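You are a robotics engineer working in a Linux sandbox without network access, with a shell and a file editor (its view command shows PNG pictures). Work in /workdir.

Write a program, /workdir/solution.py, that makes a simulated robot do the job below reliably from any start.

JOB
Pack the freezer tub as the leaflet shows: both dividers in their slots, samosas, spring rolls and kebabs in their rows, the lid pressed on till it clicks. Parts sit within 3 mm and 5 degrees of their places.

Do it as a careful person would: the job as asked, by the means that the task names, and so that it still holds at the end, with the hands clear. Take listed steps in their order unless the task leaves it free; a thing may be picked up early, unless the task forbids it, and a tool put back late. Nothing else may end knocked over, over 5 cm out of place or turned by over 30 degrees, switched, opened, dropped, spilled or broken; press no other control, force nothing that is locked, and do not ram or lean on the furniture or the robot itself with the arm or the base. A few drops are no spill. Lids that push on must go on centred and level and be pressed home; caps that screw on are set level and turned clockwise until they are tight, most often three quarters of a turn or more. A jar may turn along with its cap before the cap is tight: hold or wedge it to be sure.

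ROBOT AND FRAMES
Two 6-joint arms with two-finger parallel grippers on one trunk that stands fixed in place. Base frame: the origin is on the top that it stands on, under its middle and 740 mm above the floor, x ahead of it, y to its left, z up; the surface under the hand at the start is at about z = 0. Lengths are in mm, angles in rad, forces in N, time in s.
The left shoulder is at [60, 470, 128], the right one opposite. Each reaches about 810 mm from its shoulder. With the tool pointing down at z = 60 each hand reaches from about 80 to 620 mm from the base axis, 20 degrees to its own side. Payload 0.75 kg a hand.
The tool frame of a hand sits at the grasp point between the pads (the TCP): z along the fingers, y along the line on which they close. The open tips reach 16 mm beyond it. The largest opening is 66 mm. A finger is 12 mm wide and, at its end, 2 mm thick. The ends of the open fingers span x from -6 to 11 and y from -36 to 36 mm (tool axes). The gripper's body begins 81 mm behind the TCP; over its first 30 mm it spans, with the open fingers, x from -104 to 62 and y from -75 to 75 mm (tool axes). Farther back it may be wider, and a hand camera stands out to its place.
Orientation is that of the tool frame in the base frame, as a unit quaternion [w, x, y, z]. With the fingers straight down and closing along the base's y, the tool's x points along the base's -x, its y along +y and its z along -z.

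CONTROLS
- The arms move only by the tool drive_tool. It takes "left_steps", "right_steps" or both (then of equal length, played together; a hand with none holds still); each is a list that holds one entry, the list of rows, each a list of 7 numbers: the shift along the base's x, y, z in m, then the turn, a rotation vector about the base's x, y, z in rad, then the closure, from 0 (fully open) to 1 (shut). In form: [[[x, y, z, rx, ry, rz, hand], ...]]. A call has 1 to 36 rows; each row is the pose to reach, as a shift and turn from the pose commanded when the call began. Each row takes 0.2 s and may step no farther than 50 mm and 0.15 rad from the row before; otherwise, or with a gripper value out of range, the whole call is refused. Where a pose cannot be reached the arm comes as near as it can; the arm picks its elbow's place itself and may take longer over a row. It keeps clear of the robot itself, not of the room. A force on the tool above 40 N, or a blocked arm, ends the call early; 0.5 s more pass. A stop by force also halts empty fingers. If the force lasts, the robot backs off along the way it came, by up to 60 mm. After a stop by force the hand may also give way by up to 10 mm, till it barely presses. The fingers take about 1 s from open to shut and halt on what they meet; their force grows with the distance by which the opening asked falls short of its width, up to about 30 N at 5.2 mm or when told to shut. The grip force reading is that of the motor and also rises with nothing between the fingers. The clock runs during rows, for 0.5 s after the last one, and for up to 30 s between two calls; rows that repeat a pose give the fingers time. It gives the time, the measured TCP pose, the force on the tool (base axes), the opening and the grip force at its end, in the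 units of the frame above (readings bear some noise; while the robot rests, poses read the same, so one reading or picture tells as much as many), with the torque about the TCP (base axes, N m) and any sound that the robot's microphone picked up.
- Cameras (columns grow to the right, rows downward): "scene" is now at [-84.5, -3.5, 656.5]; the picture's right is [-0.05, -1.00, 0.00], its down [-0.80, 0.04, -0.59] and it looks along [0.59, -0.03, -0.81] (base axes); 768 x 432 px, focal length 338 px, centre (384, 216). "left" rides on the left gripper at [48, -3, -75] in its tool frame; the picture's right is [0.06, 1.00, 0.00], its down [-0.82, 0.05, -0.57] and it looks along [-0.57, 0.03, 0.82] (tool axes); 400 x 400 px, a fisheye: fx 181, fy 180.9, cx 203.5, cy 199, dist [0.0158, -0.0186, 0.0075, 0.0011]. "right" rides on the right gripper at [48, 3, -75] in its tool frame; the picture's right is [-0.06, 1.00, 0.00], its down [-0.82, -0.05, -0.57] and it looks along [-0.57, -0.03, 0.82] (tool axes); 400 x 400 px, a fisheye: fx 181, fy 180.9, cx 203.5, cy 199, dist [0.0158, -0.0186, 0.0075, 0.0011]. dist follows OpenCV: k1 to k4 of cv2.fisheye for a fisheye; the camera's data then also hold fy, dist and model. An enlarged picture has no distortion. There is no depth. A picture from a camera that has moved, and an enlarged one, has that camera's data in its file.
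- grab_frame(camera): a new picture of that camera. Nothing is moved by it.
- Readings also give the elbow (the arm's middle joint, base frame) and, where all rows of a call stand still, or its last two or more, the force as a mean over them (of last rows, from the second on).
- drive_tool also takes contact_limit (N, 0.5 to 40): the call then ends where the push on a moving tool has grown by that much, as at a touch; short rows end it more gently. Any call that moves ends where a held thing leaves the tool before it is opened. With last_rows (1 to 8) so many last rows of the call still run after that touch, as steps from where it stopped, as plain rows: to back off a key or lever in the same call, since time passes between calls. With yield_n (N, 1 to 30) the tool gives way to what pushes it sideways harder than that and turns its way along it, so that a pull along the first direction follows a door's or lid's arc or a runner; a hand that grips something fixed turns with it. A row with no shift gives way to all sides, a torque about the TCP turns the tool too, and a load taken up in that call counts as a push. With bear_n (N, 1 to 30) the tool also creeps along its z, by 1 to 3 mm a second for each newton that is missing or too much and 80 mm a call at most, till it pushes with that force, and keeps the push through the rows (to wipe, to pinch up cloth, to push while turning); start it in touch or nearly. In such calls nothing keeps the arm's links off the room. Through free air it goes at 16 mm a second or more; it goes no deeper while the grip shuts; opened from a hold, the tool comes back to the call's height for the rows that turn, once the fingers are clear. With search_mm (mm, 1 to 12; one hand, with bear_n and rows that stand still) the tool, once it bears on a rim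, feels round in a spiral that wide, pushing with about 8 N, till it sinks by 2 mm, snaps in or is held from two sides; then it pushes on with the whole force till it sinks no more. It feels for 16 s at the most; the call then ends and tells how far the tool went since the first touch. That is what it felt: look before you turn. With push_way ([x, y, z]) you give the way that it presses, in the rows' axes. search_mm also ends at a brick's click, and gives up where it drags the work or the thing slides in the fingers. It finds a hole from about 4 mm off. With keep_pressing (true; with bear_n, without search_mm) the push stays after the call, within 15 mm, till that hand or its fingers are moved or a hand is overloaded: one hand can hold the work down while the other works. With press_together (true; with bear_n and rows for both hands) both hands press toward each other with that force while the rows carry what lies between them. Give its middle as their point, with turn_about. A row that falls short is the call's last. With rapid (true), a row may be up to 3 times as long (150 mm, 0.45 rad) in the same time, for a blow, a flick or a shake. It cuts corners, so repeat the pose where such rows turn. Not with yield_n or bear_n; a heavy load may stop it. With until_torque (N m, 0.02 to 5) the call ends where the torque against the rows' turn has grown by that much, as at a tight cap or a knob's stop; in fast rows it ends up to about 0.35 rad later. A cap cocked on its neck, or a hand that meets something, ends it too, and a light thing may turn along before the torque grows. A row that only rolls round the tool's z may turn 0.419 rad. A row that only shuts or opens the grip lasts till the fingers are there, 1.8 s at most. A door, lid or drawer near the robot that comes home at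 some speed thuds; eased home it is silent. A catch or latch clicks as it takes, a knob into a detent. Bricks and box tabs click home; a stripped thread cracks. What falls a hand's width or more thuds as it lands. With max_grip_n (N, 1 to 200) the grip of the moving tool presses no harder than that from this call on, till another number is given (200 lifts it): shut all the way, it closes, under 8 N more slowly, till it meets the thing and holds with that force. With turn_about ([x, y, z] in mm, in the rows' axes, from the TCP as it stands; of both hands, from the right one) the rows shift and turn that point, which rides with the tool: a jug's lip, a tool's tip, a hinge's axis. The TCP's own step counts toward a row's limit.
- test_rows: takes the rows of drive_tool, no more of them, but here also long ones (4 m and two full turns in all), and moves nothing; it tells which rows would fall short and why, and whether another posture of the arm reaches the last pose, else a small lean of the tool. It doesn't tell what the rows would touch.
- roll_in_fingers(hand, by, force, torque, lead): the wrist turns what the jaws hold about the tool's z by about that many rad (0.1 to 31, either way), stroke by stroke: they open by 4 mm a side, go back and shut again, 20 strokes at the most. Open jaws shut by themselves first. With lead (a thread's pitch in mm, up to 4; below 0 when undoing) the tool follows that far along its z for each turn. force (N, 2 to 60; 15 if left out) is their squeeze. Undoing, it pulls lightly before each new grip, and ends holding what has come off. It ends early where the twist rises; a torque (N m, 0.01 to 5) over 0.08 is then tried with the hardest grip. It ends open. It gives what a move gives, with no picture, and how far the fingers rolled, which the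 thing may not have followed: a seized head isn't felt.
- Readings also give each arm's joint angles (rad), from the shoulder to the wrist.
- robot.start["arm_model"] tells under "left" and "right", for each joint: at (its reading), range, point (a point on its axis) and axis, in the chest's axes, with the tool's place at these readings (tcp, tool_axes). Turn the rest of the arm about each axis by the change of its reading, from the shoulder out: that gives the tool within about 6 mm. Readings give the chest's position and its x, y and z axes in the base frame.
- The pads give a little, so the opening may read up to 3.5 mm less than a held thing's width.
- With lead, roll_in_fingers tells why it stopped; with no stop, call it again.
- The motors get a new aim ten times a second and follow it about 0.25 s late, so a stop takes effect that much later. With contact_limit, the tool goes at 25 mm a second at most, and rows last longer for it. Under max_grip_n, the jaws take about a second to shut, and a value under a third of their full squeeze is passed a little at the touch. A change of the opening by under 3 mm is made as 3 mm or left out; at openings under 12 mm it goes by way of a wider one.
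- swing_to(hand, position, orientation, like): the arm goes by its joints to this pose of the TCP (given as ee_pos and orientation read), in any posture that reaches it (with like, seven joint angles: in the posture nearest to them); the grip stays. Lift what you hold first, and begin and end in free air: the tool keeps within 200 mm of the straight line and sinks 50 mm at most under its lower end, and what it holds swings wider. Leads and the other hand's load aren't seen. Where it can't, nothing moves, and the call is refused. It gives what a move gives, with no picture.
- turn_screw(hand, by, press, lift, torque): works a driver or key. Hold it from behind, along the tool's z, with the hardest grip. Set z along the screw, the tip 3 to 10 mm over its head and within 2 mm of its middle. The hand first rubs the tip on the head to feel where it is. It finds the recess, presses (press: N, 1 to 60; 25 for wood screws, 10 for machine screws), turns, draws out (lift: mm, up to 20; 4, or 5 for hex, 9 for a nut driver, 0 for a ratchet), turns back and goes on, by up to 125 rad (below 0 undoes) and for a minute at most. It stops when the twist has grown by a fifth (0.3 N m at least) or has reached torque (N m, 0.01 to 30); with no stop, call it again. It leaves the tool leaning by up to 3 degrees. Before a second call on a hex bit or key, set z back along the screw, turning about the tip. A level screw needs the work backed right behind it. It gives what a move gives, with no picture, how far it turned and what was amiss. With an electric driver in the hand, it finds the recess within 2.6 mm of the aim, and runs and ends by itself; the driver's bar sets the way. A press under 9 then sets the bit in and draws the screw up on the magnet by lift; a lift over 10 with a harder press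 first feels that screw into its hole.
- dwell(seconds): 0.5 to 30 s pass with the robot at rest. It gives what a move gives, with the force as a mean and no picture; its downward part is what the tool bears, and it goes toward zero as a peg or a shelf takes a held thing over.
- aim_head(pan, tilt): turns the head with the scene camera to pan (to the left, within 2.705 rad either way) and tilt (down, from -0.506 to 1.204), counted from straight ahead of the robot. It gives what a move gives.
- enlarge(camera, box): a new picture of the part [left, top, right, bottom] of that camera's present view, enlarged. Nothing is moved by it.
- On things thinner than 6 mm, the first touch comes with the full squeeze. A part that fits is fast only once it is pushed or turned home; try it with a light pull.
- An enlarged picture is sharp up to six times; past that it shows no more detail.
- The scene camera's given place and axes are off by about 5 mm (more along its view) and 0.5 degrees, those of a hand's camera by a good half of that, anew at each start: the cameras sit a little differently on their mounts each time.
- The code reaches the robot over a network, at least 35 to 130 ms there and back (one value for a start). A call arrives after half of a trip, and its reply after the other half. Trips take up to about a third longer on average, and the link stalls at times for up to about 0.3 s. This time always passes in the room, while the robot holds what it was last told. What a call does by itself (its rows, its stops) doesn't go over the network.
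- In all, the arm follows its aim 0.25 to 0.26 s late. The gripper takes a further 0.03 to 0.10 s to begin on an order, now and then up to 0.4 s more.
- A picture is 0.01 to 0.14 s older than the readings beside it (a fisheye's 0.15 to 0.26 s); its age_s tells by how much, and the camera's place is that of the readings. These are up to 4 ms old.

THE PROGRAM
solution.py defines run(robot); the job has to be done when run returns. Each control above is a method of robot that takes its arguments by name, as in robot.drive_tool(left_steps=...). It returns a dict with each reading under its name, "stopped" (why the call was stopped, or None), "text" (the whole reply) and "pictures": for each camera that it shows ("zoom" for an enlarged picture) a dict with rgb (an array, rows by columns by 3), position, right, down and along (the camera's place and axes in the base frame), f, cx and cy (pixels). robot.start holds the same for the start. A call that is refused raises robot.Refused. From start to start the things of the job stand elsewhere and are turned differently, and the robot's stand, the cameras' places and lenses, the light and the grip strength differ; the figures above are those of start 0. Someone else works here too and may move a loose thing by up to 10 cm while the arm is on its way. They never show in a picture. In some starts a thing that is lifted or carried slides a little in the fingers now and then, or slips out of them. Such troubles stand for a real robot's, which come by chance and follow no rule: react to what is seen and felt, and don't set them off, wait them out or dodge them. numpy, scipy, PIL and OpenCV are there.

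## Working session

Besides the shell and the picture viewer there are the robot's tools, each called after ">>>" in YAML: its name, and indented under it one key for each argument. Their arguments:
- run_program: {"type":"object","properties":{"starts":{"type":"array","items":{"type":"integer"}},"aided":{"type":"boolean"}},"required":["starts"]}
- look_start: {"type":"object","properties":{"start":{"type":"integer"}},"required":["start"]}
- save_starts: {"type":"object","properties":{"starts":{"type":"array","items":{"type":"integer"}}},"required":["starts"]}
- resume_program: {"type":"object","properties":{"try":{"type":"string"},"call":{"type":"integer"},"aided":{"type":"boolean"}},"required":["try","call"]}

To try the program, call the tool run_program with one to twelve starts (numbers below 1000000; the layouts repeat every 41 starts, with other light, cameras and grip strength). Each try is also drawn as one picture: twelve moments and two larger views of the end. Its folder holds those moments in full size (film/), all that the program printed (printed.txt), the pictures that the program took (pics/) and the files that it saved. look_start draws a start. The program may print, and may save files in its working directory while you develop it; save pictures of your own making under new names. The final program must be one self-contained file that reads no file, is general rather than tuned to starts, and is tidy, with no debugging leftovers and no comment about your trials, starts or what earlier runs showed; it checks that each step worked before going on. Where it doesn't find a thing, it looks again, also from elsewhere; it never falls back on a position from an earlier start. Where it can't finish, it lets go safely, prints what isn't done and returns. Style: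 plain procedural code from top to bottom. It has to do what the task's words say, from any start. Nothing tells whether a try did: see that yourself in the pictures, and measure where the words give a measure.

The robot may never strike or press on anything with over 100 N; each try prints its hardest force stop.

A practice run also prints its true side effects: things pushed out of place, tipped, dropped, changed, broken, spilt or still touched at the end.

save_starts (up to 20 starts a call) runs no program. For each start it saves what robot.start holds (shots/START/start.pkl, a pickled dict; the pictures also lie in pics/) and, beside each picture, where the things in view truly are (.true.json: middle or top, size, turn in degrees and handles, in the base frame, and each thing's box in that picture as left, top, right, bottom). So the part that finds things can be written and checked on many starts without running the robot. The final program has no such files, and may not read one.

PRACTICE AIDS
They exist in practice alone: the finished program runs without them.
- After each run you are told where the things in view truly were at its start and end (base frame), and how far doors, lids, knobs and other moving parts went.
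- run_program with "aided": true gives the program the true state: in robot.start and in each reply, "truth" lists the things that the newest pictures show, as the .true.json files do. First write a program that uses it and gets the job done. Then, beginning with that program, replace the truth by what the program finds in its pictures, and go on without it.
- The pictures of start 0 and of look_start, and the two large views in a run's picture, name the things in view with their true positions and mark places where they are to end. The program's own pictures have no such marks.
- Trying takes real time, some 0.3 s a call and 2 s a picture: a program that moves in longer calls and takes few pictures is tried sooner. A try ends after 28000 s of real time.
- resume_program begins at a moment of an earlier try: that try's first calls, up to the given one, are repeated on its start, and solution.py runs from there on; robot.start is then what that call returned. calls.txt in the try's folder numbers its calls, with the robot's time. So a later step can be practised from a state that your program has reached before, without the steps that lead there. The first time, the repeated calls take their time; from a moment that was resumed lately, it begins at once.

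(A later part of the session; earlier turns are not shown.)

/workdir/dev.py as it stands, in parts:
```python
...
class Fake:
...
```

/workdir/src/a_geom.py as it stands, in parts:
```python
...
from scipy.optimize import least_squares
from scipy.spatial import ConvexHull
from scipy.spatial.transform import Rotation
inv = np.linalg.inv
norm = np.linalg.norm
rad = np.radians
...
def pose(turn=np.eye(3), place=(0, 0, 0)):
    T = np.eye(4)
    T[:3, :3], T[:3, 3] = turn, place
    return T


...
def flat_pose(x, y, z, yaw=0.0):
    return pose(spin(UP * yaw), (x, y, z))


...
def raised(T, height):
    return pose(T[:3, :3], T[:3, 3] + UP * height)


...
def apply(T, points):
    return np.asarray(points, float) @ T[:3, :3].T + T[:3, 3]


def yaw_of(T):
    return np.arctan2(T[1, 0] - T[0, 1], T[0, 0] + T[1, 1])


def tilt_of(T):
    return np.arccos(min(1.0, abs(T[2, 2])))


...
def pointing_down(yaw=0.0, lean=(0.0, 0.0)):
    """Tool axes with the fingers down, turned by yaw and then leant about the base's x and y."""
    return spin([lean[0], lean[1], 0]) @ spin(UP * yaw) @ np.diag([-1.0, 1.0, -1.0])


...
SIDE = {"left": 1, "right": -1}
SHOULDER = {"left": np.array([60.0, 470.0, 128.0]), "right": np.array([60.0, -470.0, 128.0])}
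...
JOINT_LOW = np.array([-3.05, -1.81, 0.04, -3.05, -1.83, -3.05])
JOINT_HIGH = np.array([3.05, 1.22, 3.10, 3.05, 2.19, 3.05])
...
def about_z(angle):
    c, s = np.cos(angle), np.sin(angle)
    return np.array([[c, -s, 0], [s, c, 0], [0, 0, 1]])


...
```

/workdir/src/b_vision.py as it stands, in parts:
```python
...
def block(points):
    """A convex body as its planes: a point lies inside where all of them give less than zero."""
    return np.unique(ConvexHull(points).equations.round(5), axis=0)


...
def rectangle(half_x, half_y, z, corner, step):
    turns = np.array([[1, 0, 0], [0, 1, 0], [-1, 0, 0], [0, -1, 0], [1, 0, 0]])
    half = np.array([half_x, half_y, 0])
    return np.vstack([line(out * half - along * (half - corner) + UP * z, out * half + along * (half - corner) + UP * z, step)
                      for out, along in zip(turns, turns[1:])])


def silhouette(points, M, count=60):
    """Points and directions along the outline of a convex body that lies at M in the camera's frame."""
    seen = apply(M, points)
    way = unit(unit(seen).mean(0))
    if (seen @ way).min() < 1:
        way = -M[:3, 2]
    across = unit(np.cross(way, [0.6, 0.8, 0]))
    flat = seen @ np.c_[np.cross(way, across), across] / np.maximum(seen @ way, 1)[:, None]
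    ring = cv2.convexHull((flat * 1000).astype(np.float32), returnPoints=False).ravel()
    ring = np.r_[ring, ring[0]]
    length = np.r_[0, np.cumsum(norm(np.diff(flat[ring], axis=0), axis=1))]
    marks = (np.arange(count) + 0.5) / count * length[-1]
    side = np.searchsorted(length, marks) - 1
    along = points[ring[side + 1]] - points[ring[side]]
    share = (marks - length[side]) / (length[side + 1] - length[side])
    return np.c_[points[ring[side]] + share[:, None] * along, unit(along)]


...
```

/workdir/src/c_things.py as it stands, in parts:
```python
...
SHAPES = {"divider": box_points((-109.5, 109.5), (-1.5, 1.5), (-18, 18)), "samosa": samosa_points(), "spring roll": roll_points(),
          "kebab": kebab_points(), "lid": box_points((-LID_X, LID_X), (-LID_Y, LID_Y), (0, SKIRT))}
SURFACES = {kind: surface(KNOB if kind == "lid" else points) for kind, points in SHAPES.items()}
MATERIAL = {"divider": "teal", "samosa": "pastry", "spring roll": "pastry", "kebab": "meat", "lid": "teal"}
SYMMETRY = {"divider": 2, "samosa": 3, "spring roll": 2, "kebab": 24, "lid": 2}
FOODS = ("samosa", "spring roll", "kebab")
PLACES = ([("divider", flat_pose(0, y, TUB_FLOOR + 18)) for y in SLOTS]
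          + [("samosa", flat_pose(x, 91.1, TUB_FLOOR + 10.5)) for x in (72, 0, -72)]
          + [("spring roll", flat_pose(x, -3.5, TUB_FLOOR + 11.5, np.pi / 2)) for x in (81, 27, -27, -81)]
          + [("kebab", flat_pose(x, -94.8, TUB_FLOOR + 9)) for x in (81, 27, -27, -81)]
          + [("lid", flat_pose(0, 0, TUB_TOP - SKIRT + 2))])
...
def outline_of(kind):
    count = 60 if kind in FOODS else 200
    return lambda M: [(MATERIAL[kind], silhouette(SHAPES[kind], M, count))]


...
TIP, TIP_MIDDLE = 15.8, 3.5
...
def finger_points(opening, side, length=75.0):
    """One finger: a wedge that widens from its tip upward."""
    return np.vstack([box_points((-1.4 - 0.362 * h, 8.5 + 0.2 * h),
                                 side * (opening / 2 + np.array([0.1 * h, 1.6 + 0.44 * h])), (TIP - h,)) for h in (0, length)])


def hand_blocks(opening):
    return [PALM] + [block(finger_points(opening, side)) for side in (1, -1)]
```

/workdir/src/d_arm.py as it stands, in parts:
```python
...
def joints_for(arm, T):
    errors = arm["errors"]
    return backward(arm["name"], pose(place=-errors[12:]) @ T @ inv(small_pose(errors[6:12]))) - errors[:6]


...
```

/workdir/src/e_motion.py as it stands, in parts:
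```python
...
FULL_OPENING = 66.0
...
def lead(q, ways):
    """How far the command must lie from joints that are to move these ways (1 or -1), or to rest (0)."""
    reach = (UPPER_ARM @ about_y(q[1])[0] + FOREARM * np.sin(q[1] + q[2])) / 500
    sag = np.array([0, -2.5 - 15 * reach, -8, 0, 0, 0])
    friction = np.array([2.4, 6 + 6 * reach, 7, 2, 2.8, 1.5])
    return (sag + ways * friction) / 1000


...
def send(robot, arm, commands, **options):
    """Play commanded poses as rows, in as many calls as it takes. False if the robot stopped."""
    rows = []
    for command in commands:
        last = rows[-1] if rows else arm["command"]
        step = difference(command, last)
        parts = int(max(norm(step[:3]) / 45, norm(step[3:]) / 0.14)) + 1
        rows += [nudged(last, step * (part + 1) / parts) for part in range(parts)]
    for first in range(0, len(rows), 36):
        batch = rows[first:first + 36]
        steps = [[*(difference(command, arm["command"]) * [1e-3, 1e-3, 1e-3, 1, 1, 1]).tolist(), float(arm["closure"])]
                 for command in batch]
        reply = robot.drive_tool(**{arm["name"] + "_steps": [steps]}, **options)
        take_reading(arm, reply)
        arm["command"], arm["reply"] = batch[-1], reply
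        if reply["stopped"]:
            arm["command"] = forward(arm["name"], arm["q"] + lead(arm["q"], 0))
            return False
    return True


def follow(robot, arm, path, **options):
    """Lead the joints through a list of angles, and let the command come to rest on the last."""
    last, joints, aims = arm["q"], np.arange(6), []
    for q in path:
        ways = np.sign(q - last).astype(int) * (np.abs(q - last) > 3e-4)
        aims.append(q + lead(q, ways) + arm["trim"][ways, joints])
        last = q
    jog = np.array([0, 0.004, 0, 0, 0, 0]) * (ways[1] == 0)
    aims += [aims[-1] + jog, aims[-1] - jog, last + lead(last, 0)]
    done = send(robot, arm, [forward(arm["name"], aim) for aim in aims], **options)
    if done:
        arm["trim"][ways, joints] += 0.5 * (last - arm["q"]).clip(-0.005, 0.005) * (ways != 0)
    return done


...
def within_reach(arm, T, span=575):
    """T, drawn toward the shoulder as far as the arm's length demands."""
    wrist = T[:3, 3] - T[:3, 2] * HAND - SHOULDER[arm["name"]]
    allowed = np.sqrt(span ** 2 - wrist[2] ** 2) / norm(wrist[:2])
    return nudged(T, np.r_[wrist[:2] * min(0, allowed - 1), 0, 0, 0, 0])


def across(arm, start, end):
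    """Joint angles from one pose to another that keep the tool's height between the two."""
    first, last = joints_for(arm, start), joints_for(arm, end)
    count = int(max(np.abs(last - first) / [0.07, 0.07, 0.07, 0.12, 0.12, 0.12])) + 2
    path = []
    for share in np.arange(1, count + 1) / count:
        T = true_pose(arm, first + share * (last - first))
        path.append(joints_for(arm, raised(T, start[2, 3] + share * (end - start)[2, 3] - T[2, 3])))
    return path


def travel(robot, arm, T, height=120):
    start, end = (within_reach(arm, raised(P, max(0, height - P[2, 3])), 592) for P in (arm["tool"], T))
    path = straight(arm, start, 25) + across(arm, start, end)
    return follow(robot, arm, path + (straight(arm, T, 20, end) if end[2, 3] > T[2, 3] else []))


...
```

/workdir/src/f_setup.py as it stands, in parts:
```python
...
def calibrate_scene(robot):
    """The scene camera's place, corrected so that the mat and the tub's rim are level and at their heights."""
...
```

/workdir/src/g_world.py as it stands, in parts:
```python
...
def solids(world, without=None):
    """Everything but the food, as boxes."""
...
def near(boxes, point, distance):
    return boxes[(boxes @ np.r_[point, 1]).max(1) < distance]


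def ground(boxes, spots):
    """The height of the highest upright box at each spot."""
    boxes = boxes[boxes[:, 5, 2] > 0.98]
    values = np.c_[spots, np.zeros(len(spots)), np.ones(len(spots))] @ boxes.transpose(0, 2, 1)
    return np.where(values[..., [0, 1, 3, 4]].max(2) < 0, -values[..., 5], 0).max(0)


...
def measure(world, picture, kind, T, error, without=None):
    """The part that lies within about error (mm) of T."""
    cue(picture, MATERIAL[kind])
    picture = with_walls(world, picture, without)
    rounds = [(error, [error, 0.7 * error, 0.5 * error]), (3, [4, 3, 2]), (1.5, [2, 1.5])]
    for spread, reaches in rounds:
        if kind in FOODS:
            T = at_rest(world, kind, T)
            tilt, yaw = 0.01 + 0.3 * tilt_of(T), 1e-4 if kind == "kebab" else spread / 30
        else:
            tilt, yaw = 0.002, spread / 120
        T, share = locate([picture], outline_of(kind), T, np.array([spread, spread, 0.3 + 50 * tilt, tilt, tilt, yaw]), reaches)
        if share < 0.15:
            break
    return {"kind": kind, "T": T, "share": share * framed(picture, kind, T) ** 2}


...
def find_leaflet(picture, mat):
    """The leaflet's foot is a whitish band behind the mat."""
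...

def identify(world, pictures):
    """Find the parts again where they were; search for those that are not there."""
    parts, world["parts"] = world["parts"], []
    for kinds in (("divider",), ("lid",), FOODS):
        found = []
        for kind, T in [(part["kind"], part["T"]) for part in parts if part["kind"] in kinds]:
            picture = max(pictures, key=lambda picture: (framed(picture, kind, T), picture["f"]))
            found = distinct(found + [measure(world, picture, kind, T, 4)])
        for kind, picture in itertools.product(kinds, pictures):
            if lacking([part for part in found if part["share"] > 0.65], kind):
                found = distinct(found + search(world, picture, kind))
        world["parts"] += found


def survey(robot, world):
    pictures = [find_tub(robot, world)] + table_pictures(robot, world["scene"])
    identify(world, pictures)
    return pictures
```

```bash
cd /workdir && python - <<'E'
s=open('src/b_vision.py').read()
s=s.replace('def silhouette(points, M, count=60):','def silhouette(points, M, count=60, least=0):')
s=s.replace('''    side = np.searchsorted(length, marks) - 1
''','''    marks = np.r_[marks, (length[:-1] + np.outer((np.arange(least) + 1) / (least + 1), np.diff(length))).ravel()]
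    side = np.searchsorted(length, marks) - 1
''').replace("(length[side + 1] - length[side])","(length[side + 1] - length[side] + 1e-12)")
open('src/b_vision.py','w').write(s)
s=open('src/c_things.py').read()
s=s.replace('''    count = 60 if kind in FOODS else 200
    return lambda M: [(MATERIAL[kind], silhouette(SHAPES[kind], M, count))]''','''    counts = {"divider": (100, 5), "lid": (240, 0)}.get(kind, (60, 0))
    return lambda M: [(MATERIAL[kind], silhouette(SHAPES[kind], M, *counts))]''')
s=s.replace('''def hand_blocks(''','''FINGER = block(finger_points(0, 1))
FINGER_EDGES = np.linspace(*finger_points(0, 1).reshape(2, 4, 3), 51).reshape(-1, 3)
BODY = np.vstack([rectangle(87, 75, z, 0, 8)[:, :3] - [17, 0, 0] for z in (-72, -110, -150)])


def hand_blocks(''')
open('src/c_things.py','w').write(s)
s=open('src/g_world.py').read()
s=s.replace("np.array([spread, spread, 0.3 + 50 * tilt, tilt, tilt, yaw])","np.array([spread, spread, 250 / picture[\"range\"] + 50 * tilt, tilt, tilt, yaw])")
s=s.replace('''    identify(world, pictures)
    return''','''    identify(world, pictures)
    dividers = [part["T"] for part in world["parts"] if part["kind"] == "divider"]
    if len(dividers) == 2 and norm((dividers[0] - dividers[1])[:3, 3]) < 55:
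        world["rack"] = flat_pose(*np.mean(dividers, 0)[:2, 3], 0, yaw_of(dividers[0]))
    return''')
open('src/g_world.py','w').write(s)
s=open('src/e_motion.py').read()
s=s.replace('''- SHOULDER[arm["name"]]
    allowed''','''- SHOULDER[arm["name"]] - arm["errors"][12:]
    allowed''')
s=s.replace('''            arm["command"] = forward(arm["name"], arm["q"] + lead(arm["q"], 0))
''','''            arm["command"] = forward(arm["name"], arm["q"])
''')
s=s.replace('''    last, joints, aims = arm["q"], np.arange(6), []
''','''    if not np.isfinite(path).all():
        return False
    last, joints, aims = arm["q"], np.arange(6), []
''')
s=s.replace('''    count = int(max(np.abs(last - first) / [0.07, 0.07, 0.07, 0.12, 0.12, 0.12])) + 2
''','''    if not np.isfinite(last - first).all():
        return [last - first]
    count = int(max(np.abs(last - first) / [0.08, 0.08, 0.1, 0.12, 0.12, 0.12])) + 2
''').replace('def travel(robot, arm, T, height=120):','def travel(robot, arm, T, height=110):')
open('src/e_motion.py','w').write(s)
E
cat > src/h_plan.py <<'E'


# ---------------------------------------------------------------- choosing a grasp
# A grasp is a dict: the tool's pose in the part's frame, the width between the pads and a cost.
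# A move is a dict: an arm, a part, a grasp, the part's pose at both ends and the height it is let go from.

def grasps_of(kind):
    leans = lambda *angles: sorted({sign * angle for angle in angles for sign in (1, -1)})
    if kind == "divider":
        return [{"tool": pose(R, np.array([-38, 0, 4]) - R @ [TIP_MIDDLE, 0, TIP]), "width": 3.0, "cost": 0.3 * abs(lean)}
                for lean in leans(0, 8) for R in [pointing_down(0, (0, rad(lean)))]]
    if kind == "lid":
        return [{"tool": pose(R, np.array([0, 0, 16]) - R @ [TIP_MIDDLE, 0, TIP]), "width": 16.0, "cost": 0.06 * abs(lean)}
                for lean in leans(0, 8, 16, 24) for R in [about_z(np.pi / 2) @ pointing_down(0, (0, rad(lean)))]]
    grasps = []
    for yaw, sideways, forward in itertools.product((90, -90) if kind == "samosa" else (0,), leans(0, 4, 8, 14, 20), leans(0, 8, 16, 24, 32)):
        R = about_z(rad(yaw)) @ pointing_down(0, rad([sideways, forward]))
        points = SURFACES[kind] @ R
        points = points[np.abs(points[:, 0]) < 5]
        touches = np.array([points[side * points[:, 1] > (side * points[:, 1]).max() - 0.3].mean(0) for side in (1, -1)])
        for bite, risk in ((4, 0), (2.5, 1), (1, 3), (-1, 8)):
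            tips = np.array([0, touches[:, 1].mean(), touches[:, 2].max() + bite])
            grasps.append({"tool": pose(R, R @ (tips - [TIP_MIDDLE, 0, TIP])), "width": np.ptp(points[:, 1]),
                           "cost": risk + 0.2 * abs(sideways) + 0.06 * abs(forward)})
    return grasps


GRASPS = {kind: sorted(grasps_of(kind), key=lambda grasp: grasp["cost"]) for kind in SHAPES}
PICK_PLAY, RELEASE_PLAY = 9.0, 3.5


def surroundings(world, T, without):
    """The boxes and points that a hand at T has to clear. Thin walls count as thick on their far side."""
    boxes = near(solids(world, without), T[:3, 3], 170)
    boxes[..., 3] -= 25 * (np.roll(boxes @ T[:, 3], 3, axis=1) > 0)
    cloud = np.vstack([[0, 0, -1000]] + [apply(part["T"], SURFACES[part["kind"]]) for part in world["parts"] if part is not without])
    return boxes, cloud[(norm(cloud - T[:3, 3], axis=1) < 85) | (cloud[:, 2] < -500)]


def clearance(around, tool, opening):
    boxes, cloud = around
    finger = FINGER_EDGES + [0, opening / 2, 0]
    hand = apply(tool, np.vstack([finger, finger * [1, -1, 1], BODY]))
    cloud = apply(inv(tool), cloud)
    cloud[:, 1] = np.abs(cloud[:, 1]) - opening / 2
    return min((boxes[..., :3] @ hand.T + boxes[..., 3:]).max(1).min(), (FINGER[:, :3] @ cloud.T + FINGER[:, 3:]).max(0).min())


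def strain(arm, tool):
    """What it costs an arm to work at this pose and to rise from it; infinite where it cannot."""
    q = joints_for(arm, raised(tool, 45))
    if not ((q > JOINT_LOW + 0.15).all() and (q < JOINT_HIGH - 0.15).all() and q[2] > 0.53 and q[4] > 0.4):
        return np.inf
    return 3 * max(0, 0.85 - q[2]) + 0.5 * max(0, abs(q[5]) - 1.7) + 0.6 * tilt_of(tool)


def best_stance(arm, around, kind, T, grasp, play, drops, limit):
    """Of a part's equivalent poses at T and the heights above them, the cheapest for this grasp."""
    best = (limit, None, None)
    for turn in range(SYMMETRY[kind]):
        turned = T @ flat_pose(0, 0, 0, turn * 2 * np.pi / SYMMETRY[kind])
        effort = strain(arm, turned @ grasp["tool"])
        for drop in drops:
            cost = effort + 0.6 * (drop - drops[0])
            if cost >= best[0]:
                break
            gap = clearance(around, raised(turned @ grasp["tool"], drop), min(FULL_OPENING, grasp["width"] + play))
            cost += 2.5 * max(0, 2 - gap) + 10 * max(0, -1 - gap)
            if cost < best[0]:
                best = (cost, turned, drop)
    return best


def plan_move(world, arms, part, goal, limit=25):
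    """The cheapest way for one of the arms to take a part to the goal, or None."""
    kind, best = part["kind"], None
    at_start, at_goal = surroundings(world, part["T"], part), surroundings(world, goal, part)
    drops = (1, 2.5, 4, 6, 8) if kind in FOODS else (0,)
    arms = [arm for arm in arms if all(norm(T[:2, 3] - SHOULDER[arm["name"]][:2]) < 700 for T in (part["T"], goal))]
    for grasp, arm in itertools.product(GRASPS[kind], arms):
        cost = grasp["cost"] + 3 * part.get("failed", []).count(id(grasp))
        taking, start, _ = best_stance(arm, at_start, kind, part["T"], grasp, PICK_PLAY, (0,), limit - cost)
        if start is not None:
            leaving, end, drop = best_stance(arm, at_goal, kind, goal, grasp, RELEASE_PLAY, drops, limit - cost - taking)
            if end is not None:
                limit = cost + taking + leaving
                best = {"arm": arm, "part": part, "grasp": grasp, "start": start, "goal": end, "drop": drop, "cost": limit}
    return best


def free_spots(world, part, yaw):
    """Level places for a food near the robot, where both arms reach; the handiest first."""
    others = [apply(other["T"], SURFACES[other["kind"]][::4])[:, :2] for other in world["parts"] if other is not part]
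    others = cKDTree(np.vstack([[0, 1000]] + others))
    boxes = solids(world)
    for x, y in sorted(itertools.product(range(105, 270, 15), range(-140, 141, 20)), key=lambda spot: 0.4 * abs(spot[0] - 130) + abs(spot[1])):
        under = apply(flat_pose(x, y, 0, yaw), 1.2 * SURFACES[part["kind"]][::4])[:, :2]
        heights = ground(boxes, under)
        if np.ptp(heights) < 0.5 and heights.max() < 21 and others.query(under)[0].min() > 12:
            yield flat_pose(x, y, heights.max() - SHAPES[part["kind"]][:, 2].min(), yaw)


def plan_relay(world, arms, part, goal):
    """A move to a free spot from which the food is easy to take to the goal; its cost counts both moves."""
    best = None
    for spot in itertools.islice(free_spots(world, part, yaw_of(goal)), 0, 30, 3):
        resting = dict(part, T=spot, failed=[])
        second = plan_move(dict(world, parts=[resting if other is part else other for other in world["parts"]]), arms, resting, goal)
        first = second and plan_move(world, arms, part, spot)
        if first and (not best or first["cost"] + second["cost"] < best["cost"]):
            best = dict(first, cost=first["cost"] + second["cost"], onward=second["cost"], drop=first["drop"] + 1, aside=True)
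            if best["cost"] < 12:
                break
    return best
E
sed -i 's/from scipy.spatial import ConvexHull/from scipy.spatial import ConvexHull, cKDTree/' src/a_geom.py
cat > t25.py <<'E'
from dev import *
np.set_printoptions(precision=1)
def desc(m):
    if not m: return 'none'
    g=m['grasp'];R=g['tool'][:3,:3];T=m['goal']@g['tool']
    sw=np.degrees(np.arcsin(R[2,1]));fw=np.degrees(np.arcsin(R[2,0]))
    return '%s c%.1f g%.1f side%.0f fwd%.0f drop%.1f yaw%.0f'%(m['arm']['name'][0],m['cost'],g['cost'],sw,fw,m['drop'],np.degrees(np.arctan2(-T[1,0],-T[0,0])))
arms=[dict(name=n,errors=np.zeros(15)) for n in SIDE]
for s in sys.argv[1:]:
    robot=Fake('runs/015_start'+s)
    scene,mat,tub,share=calibrate_scene(robot)
    w=dict(scene=scene,mat=mat,tub=tub,parts=[],leaflet=find_leaflet(scene,mat));survey(robot,w)
    left=list(w['parts']);print('start',s)
    for kind,P in PLACES:
        goal=w['tub']@P;t0=time.time()
        p=min([p for p in left if p['kind']==kind],key=lambda p:norm(p['T'][:3,3]-goal[:3,3]));left=[q for q in left if q is not p]
        m=plan_move(w,arms,p,goal);t1=time.time()
        r=plan_relay(w,arms,p,goal) if kind in FOODS else None;t2=time.time()
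        m2=r and plan_move(dict(w,parts=[q for q in w['parts'] if q is not p]),arms,dict(p,T=r['goal']),goal)
        gap=m2 and clearance(surroundings(w,goal,p),raised(m2['goal']@m2['grasp']['tool'],m2['drop']),m2['grasp']['width']+RELEASE_PLAY)
        print(' ',kind[:6],p['T'][:2,3],'t%.0f'%np.degrees(tilt_of(p['T'])),'|',desc(m),'|',desc(r),r and r['goal'][:2,3],'>',desc(m2),gap and round(gap,1),'%.1f %.1f'%(t1-t0,t2-t1))
        p['T']=goal
E
python t25.py 15 19
```

```text
start 15
  divide [251.4 -15.7] t0 | l c0.0 g0.0 side0 fwd0 drop0.0 yaw-0 | none None > none None 0.0 0.0
  divide [210.5 -15.3] t0 | r c0.0 g0.0 side0 fwd0 drop0.0 yaw-0 | none None > none None 0.0 0.0
  samosa [374.8 344.7] t0 | l c10.9 g2.4 side0 fwd-24 drop8.0 yaw-30 | l c11.7 g0.0 side0 fwd0 drop2.0 yaw-90 [120. -40.] > l c11.7 g2.4 side0 fwd-24 drop8.0 yaw30 0.2 0.5 1.4
  samosa [132.2  46.4] t0 | l c0.0 g0.0 side0 fwd0 drop1.0 yaw-90 | r c0.0 g0.0 side0 fwd0 drop2.0 yaw90 [135.   0.] > l c0.0 g0.0 side0 fwd0 drop1.0 yaw-90 3.1 0.2 0.4
  samosa [452.3 385.3] t0 | l c0.0 g0.0 side0 fwd0 drop1.0 yaw-90 | l c0.0 g0.0 side0 fwd0 drop2.0 yaw-90 [135.   0.] > l c0.0 g0.0 side0 fwd0 drop1.0 yaw-90 2.1 0.1 0.3
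  spring [545.5 282.9] t13 | l c5.9 g4.0 side8 fwd-24 drop2.5 yaw-92 | l c3.7 g0.0 side0 fwd0 drop2.0 yaw-90 [135.   0.] > r c3.5 g2.1 side8 fwd8 drop1.0 yaw-90 2.5 0.1 0.1
  spring [547.6 367.4] t12 | l c1.8 g1.4 side0 fwd-24 drop1.0 yaw-90 | l c1.1 g0.0 side0 fwd0 drop2.0 yaw-90 [135.   0.] > r c1.0 g0.5 side0 fwd-8 drop1.0 yaw90 7.1 0.0 0.1
  spring [213.3 328.6] t0 | l c1.0 g0.5 side0 fwd-8 drop1.0 yaw-90 | l c0.1 g0.0 side0 fwd0 drop2.0 yaw-90 [135.   0.] > r c0.1 g0.0 side0 fwd0 drop1.0 yaw90 7.4 0.0 0.1
  spring [311.3 463. ] t0 | l c2.3 g2.1 side-8 fwd-8 drop1.0 yaw-90 | l c1.8 g0.0 side0 fwd0 drop2.0 yaw-90 [135.   0.] > r c1.8 g1.6 side8 fwd0 drop1.0 yaw90 3.3 0.1 0.1
  kebab [508.7 172.8] t0 | none | l c4.6 g0.0 side0 fwd0 drop2.0 yaw-0 [135.   0.] > r c4.6 g0.0 side0 fwd0 drop8.0 yaw-0 1.9 0.0 1.3
  kebab [387.6 160.7] t0 | l c8.5 g3.7 side4 fwd-32 drop6.0 yaw-77 | l c0.0 g0.0 side0 fwd0 drop2.0 yaw-0 [135.   0.] > r c0.0 g0.0 side0 fwd0 drop1.0 yaw60 2.4 1.1 1.2
  kebab [167.5 206.3] t13 | l c4.5 g1.9 side0 fwd-32 drop2.5 yaw-90 | l c0.1 g0.0 side0 fwd0 drop2.0 yaw-0 [135.   0.] > r c0.0 g0.0 side0 fwd0 drop1.0 yaw60 2.4 0.9 1.5
  kebab [288.4 322.3] t0 | l c14.2 g6.5 side-8 fwd-32 drop6.0 yaw-103 | l c4.4 g0.0 side0 fwd0 drop2.0 yaw-0 [135.   0.] > r c4.4 g0.0 side0 fwd0 drop8.0 yaw-0 1.9 1.4 2.2
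  lid [ 351.7 -307.8] t0 | r c0.9 g0.5 side0 fwd-8 drop0.0 yaw90 | none None > none None 0.0 0.0
start 19
  divide [ 247.8 -105.9] t0 | r c0.0 g0.0 side0 fwd0 drop0.0 yaw-0 | none None > none None 0.0 0.0
  divide [ 205.2 -105.8] t0 | r c0.0 g0.0 side0 fwd0 drop0.0 yaw-0 | none None > none None 0.0 0.0
  samosa [533.2 190.3] t18 | l c10.9 g2.4 side0 fwd-24 drop8.0 yaw-30 | l c12.9 g1.4 side0 fwd-24 drop2.0 yaw-30 [255.  80.] > l c11.1 g2.4 side0 fwd-24 drop8.0 yaw-30 0.5 0.2 5.5
  samosa [190.7  91.3] t0 | r c0.9 g0.5 side0 fwd-8 drop1.0 yaw90 | l c2.9 g1.0 side0 fwd16 drop2.0 yaw30 [105.  40.] > r c1.6 g1.0 side0 fwd16 drop1.0 yaw-90 2.0 0.2 0.5
  samosa [531.5 304.8] t41 | l c12.8 g9.4 side0 fwd-24 drop4.0 yaw-90 | l c7.3 g1.9 side0 fwd32 drop2.0 yaw30 [105.  40.] > r c4.5 g1.8 side-4 fwd16 drop4.0 yaw-91 2.8 0.4 0.4
  spring [419.4 194.4] t0 | none | l c1.8 g0.0 side0 fwd0 drop2.0 yaw-90 [210.  40.] > r c1.8 g1.6 side-8 fwd0 drop1.0 yaw90 3.3 0.0 0.1
  spring [119.9 139.8] t0 | r c1.3 g1.0 side0 fwd-16 drop1.0 yaw90 | l c6.4 g2.8 side-14 fwd0 drop2.0 yaw-90 [105.  60.] > r c3.1 g2.8 side14 fwd0 drop1.0 yaw90 3.8 0.1 0.2
  spring [415.6 311.4] t0 | l c2.8 g1.9 side0 fwd-32 drop1.0 yaw-90 | l c6.2 g2.8 side-14 fwd0 drop2.0 yaw-90 [105.  60.] > r c3.1 g2.8 side14 fwd0 drop1.0 yaw90 3.8 0.0 0.2
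  spring [261.7 303.3] t0 | l c7.3 g4.0 side-8 fwd-24 drop1.0 yaw-88 | l c6.2 g2.8 side-14 fwd0 drop2.0 yaw-90 [105.  60.] > r c3.1 g2.8 side14 fwd0 drop1.0 yaw90 3.8 0.1 0.2
  kebab [434.4  72.4] t0 | r c11.3 g6.0 side-8 fwd-24 drop6.0 yaw62 | l c4.4 g0.0 side0 fwd0 drop2.0 yaw-0 [135.  40.] > r c4.4 g0.0 side0 fwd0 drop8.0 yaw-0 1.9 0.6 1.7
  kebab [353.8  74.4] t0 | r c2.3 g1.0 side0 fwd-16 drop1.0 yaw90 | l c0.0 g0.0 side0 fwd0 drop2.0 yaw-0 [135.  40.] > r c0.0 g0.0 side0 fwd0 drop1.0 yaw60 2.4 0.3 1.1
  kebab [128.7 -16.7] t0 | r c0.0 g0.0 side0 fwd0 drop1.0 yaw60 | l c0.0 g0.0 side0 fwd0 drop2.0 yaw-0 [135.   0.] > r c0.0 g0.0 side0 fwd0 drop1.0 yaw60 2.4 0.4 1.2
  kebab [131.7 279.6] t0 | none | l c4.4 g0.0 side0 fwd0 drop2.0 yaw-0 [135.   0.] > r c4.4 g0.0 side0 fwd0 drop8.0 yaw-0 1.9 0.0 1.6
  lid [ 350.4 -397.3] t0 | r c0.0 g0.0 side0 fwd0 drop0.0 yaw90 | none None > none None 0.0 0.0
```

```bash
cd /workdir && ls && wc -l src/*.py && cat build.sh && cat src/a_geom.py src/b_vision.py
```

```text
__pycache__
an.py
base0.py
build.sh
cmp.py
dev.py
mont.py
pics
runs
shots
solution.py
src
start0
t1.py
t10.py
t11.py
t12.py
t13.py
t14.py
t15.py
t16.py
t17.py
t18.py
t19.py
t2.py
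t20.py
t21.py
t22.py
t23.py
t24.py
t25.py
t3.py
t4.py
t5.py
t6.py
t7.py
t8.py
t9.py
tap.py
tmp
x1.py
x2.py
x3.py
x4.py
x5.py
x6.py
xa.py
  135 src/a_geom.py
  244 src/b_vision.py
  119 src/c_things.py
   61 src/collect.py
   69 src/d_arm.py
  155 src/e_motion.py
   84 src/f_setup.py
  142 src/g_world.py
  114 src/h_plan.py
 1123 total
#!/bin/sh
# build.sh [extra files]  -> solution.py
cd /workdir && cat src/[a-z]_*.py "$@" > solution.py && python -m py_compile solution.py
"""Pack the freezer tub: two dividers, three rows of food, then the lid.

Poses are 4 x 4 matrices in the base frame, in mm. The arms' readings are too coarse for the job, so
the cameras and the arms are first calibrated on the tub, and each part is then measured by fitting its
outline to the pictures: before the grasp, in the hand and at its place.
"""
import itertools

import cv2
import numpy as np
from scipy.optimize import least_squares
from scipy.spatial import ConvexHull, cKDTree
from scipy.spatial.transform import Rotation

inv = np.linalg.inv
norm = np.linalg.norm
rad = np.radians
UP = np.array([0.0, 0.0, 1.0])


# ---------------------------------------------------------------- poses

def pose(turn=np.eye(3), place=(0, 0, 0)):
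    T = np.eye(4)
    T[:3, :3], T[:3, 3] = turn, place
    return T


def spin(vector):
    return Rotation.from_rotvec(vector).as_matrix()


def flat_pose(x, y, z, yaw=0.0):
    return pose(spin(UP * yaw), (x, y, z))


def small_pose(step):
    return pose(spin(step[3:6]), step[:3])


def nudged(T, step):
    """T shifted along the base's axes and turned about its own origin."""
    return pose(spin(step[3:6]) @ T[:3, :3], T[:3, 3] + step[:3])


def raised(T, height):
    return pose(T[:3, :3], T[:3, 3] + UP * height)


def difference(A, B):
    """The step that nudges B to A."""
    return np.r_[A[:3, 3] - B[:3, 3], Rotation.from_matrix(A[:3, :3] @ B[:3, :3].T).as_rotvec()]


def apply(T, points):
    return np.asarray(points, float) @ T[:3, :3].T + T[:3, 3]


def yaw_of(T):
    return np.arctan2(T[1, 0] - T[0, 1], T[0, 0] + T[1, 1])


def tilt_of(T):
    return np.arccos(min(1.0, abs(T[2, 2])))


def unit(vectors):
    return vectors / (norm(vectors, axis=-1, keepdims=True) + 1e-12)


def wrap(angle, period=2 * np.pi):
    return (angle + period / 2) % period - period / 2


def pointing_down(yaw=0.0, lean=(0.0, 0.0)):
    """Tool axes with the fingers down, turned by yaw and then leant about the base's x and y."""
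    return spin([lean[0], lean[1], 0]) @ spin(UP * yaw) @ np.diag([-1.0, 1.0, -1.0])


# ---------------------------------------------------------------- the arms' geometry

SIDE = {"left": 1, "right": -1}
SHOULDER = {"left": np.array([60.0, 470.0, 128.0]), "right": np.array([60.0, -470.0, 128.0])}
UPPER_ARM, FOREARM, HAND = np.array([60.0, 0.0, 300.0]), 300.0, 199.7
JOINT_LOW = np.array([-3.05, -1.81, 0.04, -3.05, -1.83, -3.05])
JOINT_HIGH = np.array([3.05, 1.22, 3.10, 3.05, 2.19, 3.05])


def about_y(angle):
    c, s = np.cos(angle), np.sin(angle)
    return np.array([[c, 0, s], [0, 1, 0], [-s, 0, c]])


def about_z(angle):
    c, s = np.cos(angle), np.sin(angle)
    return np.array([[c, -s, 0], [s, c, 0], [0, 0, 1]])


def chain(arm, q):
    """The tool's pose at these joint angles, and a point and the direction of each joint's axis."""
    waist = about_z(q[0])
    upper = waist @ about_y(q[1])
    fore = upper @ about_y(q[2])
    rolled = fore @ about_z(q[3])
    tool = rolled @ about_y(q[4]) @ about_z(q[5])
    elbow = SHOULDER[arm] + upper @ UPPER_ARM
    wrist = elbow + fore[:, 2] * FOREARM
    points = np.array([SHOULDER[arm], SHOULDER[arm], elbow, wrist, wrist, wrist])
    axes = np.array([UP, waist[:, 1], waist[:, 1], fore[:, 2], rolled[:, 1], tool[:, 2]])
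    return pose(tool, wrist + tool[:, 2] * HAND), points, axes


def forward(arm, q):
    return chain(arm, q)[0]


def jacobian(arm, q):
    T, points, axes = chain(arm, q)
    return np.c_[np.cross(axes, T[:3, 3] - points), axes].T


def backward(arm, T):
    """Joint angles for a tool pose, with the elbow up; NaN where it is out of reach."""
    wrist = T[:3, 3] - T[:3, 2] * HAND - SHOULDER[arm]
    span, upper = norm(wrist), norm(UPPER_ARM)
    if not 100 < span < upper + FOREARM - 1:
        return np.full(6, np.nan)
    waist = np.arctan2(wrist[1], wrist[0])
    slope = np.arctan2(np.hypot(wrist[0], wrist[1]), wrist[2])
    rise = np.arccos((upper ** 2 + span ** 2 - FOREARM ** 2) / (2 * upper * span))
    drop = np.arccos((FOREARM ** 2 + span ** 2 - upper ** 2) / (2 * FOREARM * span))
    shoulder = slope - rise - np.arctan2(UPPER_ARM[0], UPPER_ARM[2])
    rest = (about_z(waist) @ about_y(slope + drop)).T @ T[:3, :3]
    return np.array([waist, shoulder, slope + drop - shoulder, np.arctan2(rest[1, 2], rest[0, 2]),
                     np.arccos(np.clip(rest[2, 2], -1, 1)), np.arctan2(rest[2, 1], -rest[2, 0])])


# ---------------------------------------------------------------- pictures

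WOOD = np.array([0.21, 0.33])


def project(picture, points):
    """Pixels of points that are given in the camera's frame."""
    flat, depth = points[..., :2], points[..., 2:]
    if picture.get("model") == "fisheye":
        radius = norm(flat, axis=-1, keepdims=True) + 1e-9
        angle = np.arctan2(radius, depth)
        flat = flat / radius * angle * np.polyval([*picture["dist"][::-1], 1], angle ** 2)
    else:
        flat = flat / np.maximum(depth, 1e-3)
    return flat * [picture["f"], picture.get("fy", picture["f"])] + [picture["cx"], picture["cy"]]


def pixels_of(picture, points):
    return project(picture, apply(inv(picture["eye"]), points))


def in_view(picture, pixels, rim=3):
    height, width = picture["rgb"].shape[:2]
    inside = (pixels > rim).all(-1) & (pixels < [width - rim, height - rim]).all(-1)
    if picture.get("model") == "fisheye":
        inside &= norm(pixels - [picture["cx"], picture["cy"]], axis=-1) < 0.485 * width - rim
    return inside


def sample(image, pixels):
    return cv2.remap(image, pixels.astype(np.float32), None, cv2.INTER_LINEAR, borderMode=cv2.BORDER_REPLICATE)


def colours(rgb, blur):
    """Redness, yellowness and brightness on a log scale: the first two hardly change in a shadow."""
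    log = np.log(cv2.GaussianBlur(rgb.astype(np.float32), (0, 0), blur) + 4)
    return log[..., 0] - log[..., 1], log[..., 1] - log[..., 2], log[..., 1]


def colour_cast(rgb):
    """The colour that this camera gives the wooden table."""
    red, yellow, light = colours(rgb, 1.5)
    hues = np.c_[red.ravel(), yellow.ravel()][(light.ravel() > 4.2) & (rgb.max(2).ravel() < 250)]
    wood = WOOD
    for width in (0.2, 0.12, 0.08):
        close = hues[norm(hues - wood, axis=1) < width]
        wood = np.median(close, 0) if len(close) else wood
    return wood


def ramp(values, zero, one):
    return np.clip((values - zero) / (one - zero), 0, 1)


def cue(picture, name):
    """An image that is high on the named material and low around it."""
    if name not in picture:
        red, yellow, light = colours(picture["rgb"], 0.7 if name in ("bright", "dark") else 1.0)
        red, yellow = red - picture["cast"][0], yellow - picture["cast"][1]
        warm = ramp(red + yellow, -0.35, -0.08) * ramp(light, 2.9, 3.4)
        if name == "pastry":
            image = warm * ramp(yellow - 2 * red, 0.01, 0.11) * ramp(yellow, 0.75, 0.55)
        elif name == "meat":
            image = warm * ramp(red - 0.25 * yellow, 0.02, 0.11) * ramp(yellow, -0.25, -0.1)
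            size = int(2.5 * picture["f"] / picture["range"]) * 2 + 1
            image = cv2.morphologyEx(image.astype(np.float32), cv2.MORPH_CLOSE,
                                     cv2.getStructuringElement(cv2.MORPH_ELLIPSE, (size, size)))
        elif name == "teal":
            image = ramp(yellow - red, 0.05, 0.45) * ramp(red, -0.3, -0.45)
        elif name == "mat":
            image = ramp(red + yellow, -0.15, -0.55)
        else:
            image = light * (2.5 if name == "bright" else -2.5)
        picture[name] = image.astype(np.float32)
    return picture[name]


def top_view(picture, name, height, corner, size, scale):
    """The cue as it would lie on a level plane; rows run along x and columns along y, from corner on."""
    rows, columns = np.mgrid[:size[0], :size[1]]
    points = np.dstack([corner[0] + rows * scale, corner[1] + columns * scale, np.full(size, height)])
    pixels = pixels_of(picture, points)
    return np.where(in_view(picture, pixels, 0), sample(cue(picture, name), pixels), np.float32(np.nan))


# ---------------------------------------------------------------- outlines and fitting them

def box_points(x, y, z):
    return np.array(list(itertools.product(x, y, z)), float)


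def block(points):
    """A convex body as its planes: a point lies inside where all of them give less than zero."""
    return np.unique(ConvexHull(points).equations.round(5), axis=0)


def box(x, y, z):
    return np.c_[np.vstack([-np.eye(3), np.eye(3)]), [x[0], y[0], z[0], -x[1], -y[1], -z[1]]]


def surface(points, step=2.0):
    """Points spread evenly over a convex body."""
    spots = []
    for corners in points[ConvexHull(points).simplices]:
        count = int(norm(corners - np.roll(corners, 1, 0), axis=1).max() / step * 1.5) + 1
        first, second = np.triu_indices(count + 1)
        spots.append(np.c_[first, second - first, count - second] / count @ corners)
    spots = np.vstack(spots)
    return spots[np.unique((spots / step).round(), axis=0, return_index=True)[1]]


def moved_blocks(T, blocks):
    back = inv(T)
    return [planes @ back for planes in blocks]


def hidden(origin, points, blocks, margin):
    """Which points a block hides from the origin."""
    covered = np.zeros(len(points), bool)
    for planes in blocks:
        start = planes[:, :3] @ origin + planes[:, 3] - margin
        slope = (points - origin) @ planes[:, :3].T + 1e-9
        cut = -start / slope
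        covered |= np.where(slope < 0, cut, 0).max(1).clip(0) < np.where(slope > 0, cut, 1).min(1).clip(None, 1)
    return covered


def line(start, end, step):
    """Points along an edge, each with the edge's direction. Seen from above, the thing lies on its left."""
    start, end = np.array(start, float), np.array(end, float)
    shares = np.linspace(0, 1, max(2, int(norm(end - start) / step) + 1))[:, None]
    return np.c_[start + shares * (end - start), np.tile(unit(end - start), (len(shares), 1))]


def rectangle(half_x, half_y, z, corner, step):
    turns = np.array([[1, 0, 0], [0, 1, 0], [-1, 0, 0], [0, -1, 0], [1, 0, 0]])
    half = np.array([half_x, half_y, 0])
    return np.vstack([line(out * half - along * (half - corner) + UP * z, out * half + along * (half - corner) + UP * z, step)
                      for out, along in zip(turns, turns[1:])])


def silhouette(points, M, count=60, least=0):
    """Points and directions along the outline of a convex body that lies at M in the camera's frame."""
    seen = apply(M, points)
    way = unit(unit(seen).mean(0))
    if (seen @ way).min() < 1:
        way = -M[:3, 2]
    across = unit(np.cross(way, [0.6, 0.8, 0]))
    flat = seen @ np.c_[np.cross(way, across), across] / np.maximum(seen @ way, 1)[:, None]
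    ring = cv2.convexHull((flat * 1000).astype(np.float32), returnPoints=False).ravel()
    ring = np.r_[ring, ring[0]]
    length = np.r_[0, np.cumsum(norm(np.diff(flat[ring], axis=0), axis=1))]
    marks = (np.arange(count) + 0.5) / count * length[-1]
    marks = np.r_[marks, (length[:-1] + np.outer((np.arange(least) + 1) / (least + 1), np.diff(length))).ravel()]
    side = np.searchsorted(length, marks) - 1
    along = points[ring[side + 1]] - points[ring[side]]
    share = (marks - length[side]) / (length[side + 1] - length[side] + 1e-12)
    return np.c_[points[ring[side]] + share[:, None] * along, unit(along)]


def find_edges(picture, name, edges, M, reach):
    """For the edge points in sight: where the cue drops most within reach (mm) of them, and by how much."""
    points = apply(M, edges[:, :3])
    at = project(picture, points)
    keep = in_view(picture, at) & (points[:, 2] > 0)
    keep[keep] = ~hidden(picture["eye"][:3, 3], apply(picture["eye"], points[keep]), picture["blocks"], 1.0 + reach / 3)
    edges, points, at = edges[keep], points[keep], at[keep]
    if not len(edges):
        return np.zeros((0, 9))
    out = unit(project(picture, points + 0.1 * edges[:, 3:] @ M[:3, :3].T) - at) @ [[0, 1], [-1, 0]]
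    scale = picture["f"] / norm(points, axis=1)
    width = np.maximum(reach * scale, 2.0)
    steps = np.linspace(-1, 1, 41)
    spots = at[:, None] + (width[:, None] * steps)[..., None] * out[:, None]
    gap = (np.maximum(1.2, width / 8)[:, None] * out)[:, None]
    drop = sample(cue(picture, name), spots - gap) - sample(cue(picture, name), spots + gap)
    best = (drop * (1 - 0.3 * steps ** 2)).argmax(1)
    rows = np.arange(len(best))
    strength = drop[rows, best] * (np.abs(steps[best]) < 1)
    return np.c_[edges[:, :3], spots[rows, best], out, np.maximum(0.5, 0.3 * scale), strength]


def align(views, placed, x, reaches):
    """Refine the unknowns x, each about 1 at most, so that outlines lie on the edges in pictures.

    A view is a picture and an outline; placed(x) gives each outline's pose in its camera's frame.
    Returns the unknowns and the share of the outlines that was found.
    """
    for reach in reaches:
        found = [np.vstack([find_edges(picture, name, edges, M, reach) for name, edges in outline(M)])
                 for (picture, outline), M in zip(views, placed(x))]

        def misses(values):
            return np.concatenate([((project(picture, apply(M, f[:, :3])) - f[:, 3:5]) * f[:, 5:7]).sum(1) / f[:, 7]
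                                   for (picture, _), M, f in zip(views, placed(values), found)])

        trust = ramp(np.vstack(found)[:, 8], 0.08, 0.3)
        start, miss = x, misses(x)
        slopes = np.array([misses(x + 1e-3 * step) - miss for step in np.eye(len(x))]).T / 1e-3
        spread = max(1.0, reach / 1.5)
        for width in (3, 2, 1.5, 1.5):
            left = (miss + slopes @ (x - start)) / spread
            weights = 0.3 * trust / (1 + (left / width) ** 2) / spread ** 2
            x = np.linalg.solve(slopes.T @ (slopes * weights[:, None]) + np.eye(len(x)),
                                slopes.T @ (weights * (slopes @ start - miss)))
    good = (trust > 0.5) & (np.abs(misses(x)) < 3)
    return x, good.sum() / max(len(good), 20)


def locate(pictures, outline, T, spread, reaches):
    """A thing's pose, from a guess T that is off by about spread (shifts and turns, base axes)."""
    eyes = [inv(picture["eye"]) for picture in pictures]
    x, share = align([(picture, outline) for picture in pictures],
                     lambda x: [eye @ nudged(T, x * spread) for eye in eyes], np.zeros(6), reaches)
    return nudged(T, x * spread), share


def candidates(picture, name, points, height, yaws, count, hollow=False):
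    """The likeliest level poses of a body at this height: where its outline has the cue inside and not around it."""
    scale, corner, size = 2.5, np.array([40.0, -800.0]), (250, 640)
    level = height + points[:, 2].mean()
    view = top_view(picture, name, level, corner, size, scale)
    middle = corner + scale * np.argwhere(np.isfinite(view)).mean(0)
    view = np.nan_to_num(view, nan=np.nanpercentile(view, 30))
    eye, scores, gap = picture["eye"][:3, 3], [], 1 + int(np.ptp(points[:, :2], axis=0).min() / 100)
    for yaw in yaws:
        rays = apply(flat_pose(*middle, height, yaw), points) - eye
        shadow = ((eye + rays * (level - eye[2]) / rays[:, 2:])[:, :2] - middle) / scale
        half = np.abs(shadow).max(0).astype(int) + 2 * gap + 4
        inside = np.zeros(2 * half + 1, np.float32)
        ring = cv2.convexHull(((shadow + half)[:, ::-1] * 8).round().astype(np.int32))
        cv2.fillConvexPoly(inside, ring, 1, shift=3)
        if hollow:
            inside -= cv2.erode(inside, np.ones((7, 7)))
        around = cv2.dilate(inside, np.ones((4 * gap + 5,) * 2)) - cv2.dilate(inside, np.ones((2 * gap + 1,) * 2))
        scores.append(cv2.filter2D(view, -1, inside / inside.sum() - around / around.sum(), borderType=cv2.BORDER_REPLICATE))
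    best, turn, poses = np.max(scores, 0), np.argmax(scores, 0), []
    while len(poses) < count and (best.max() > 0.3 or not poses):
        row, column = np.unravel_index(best.argmax(), size)
        poses.append(flat_pose(*corner + scale * np.array([row, column]), height, yaws[turn[row, column]]))
        cv2.circle(best, (int(column), int(row)), 9, -1, -1)
    return poses
```

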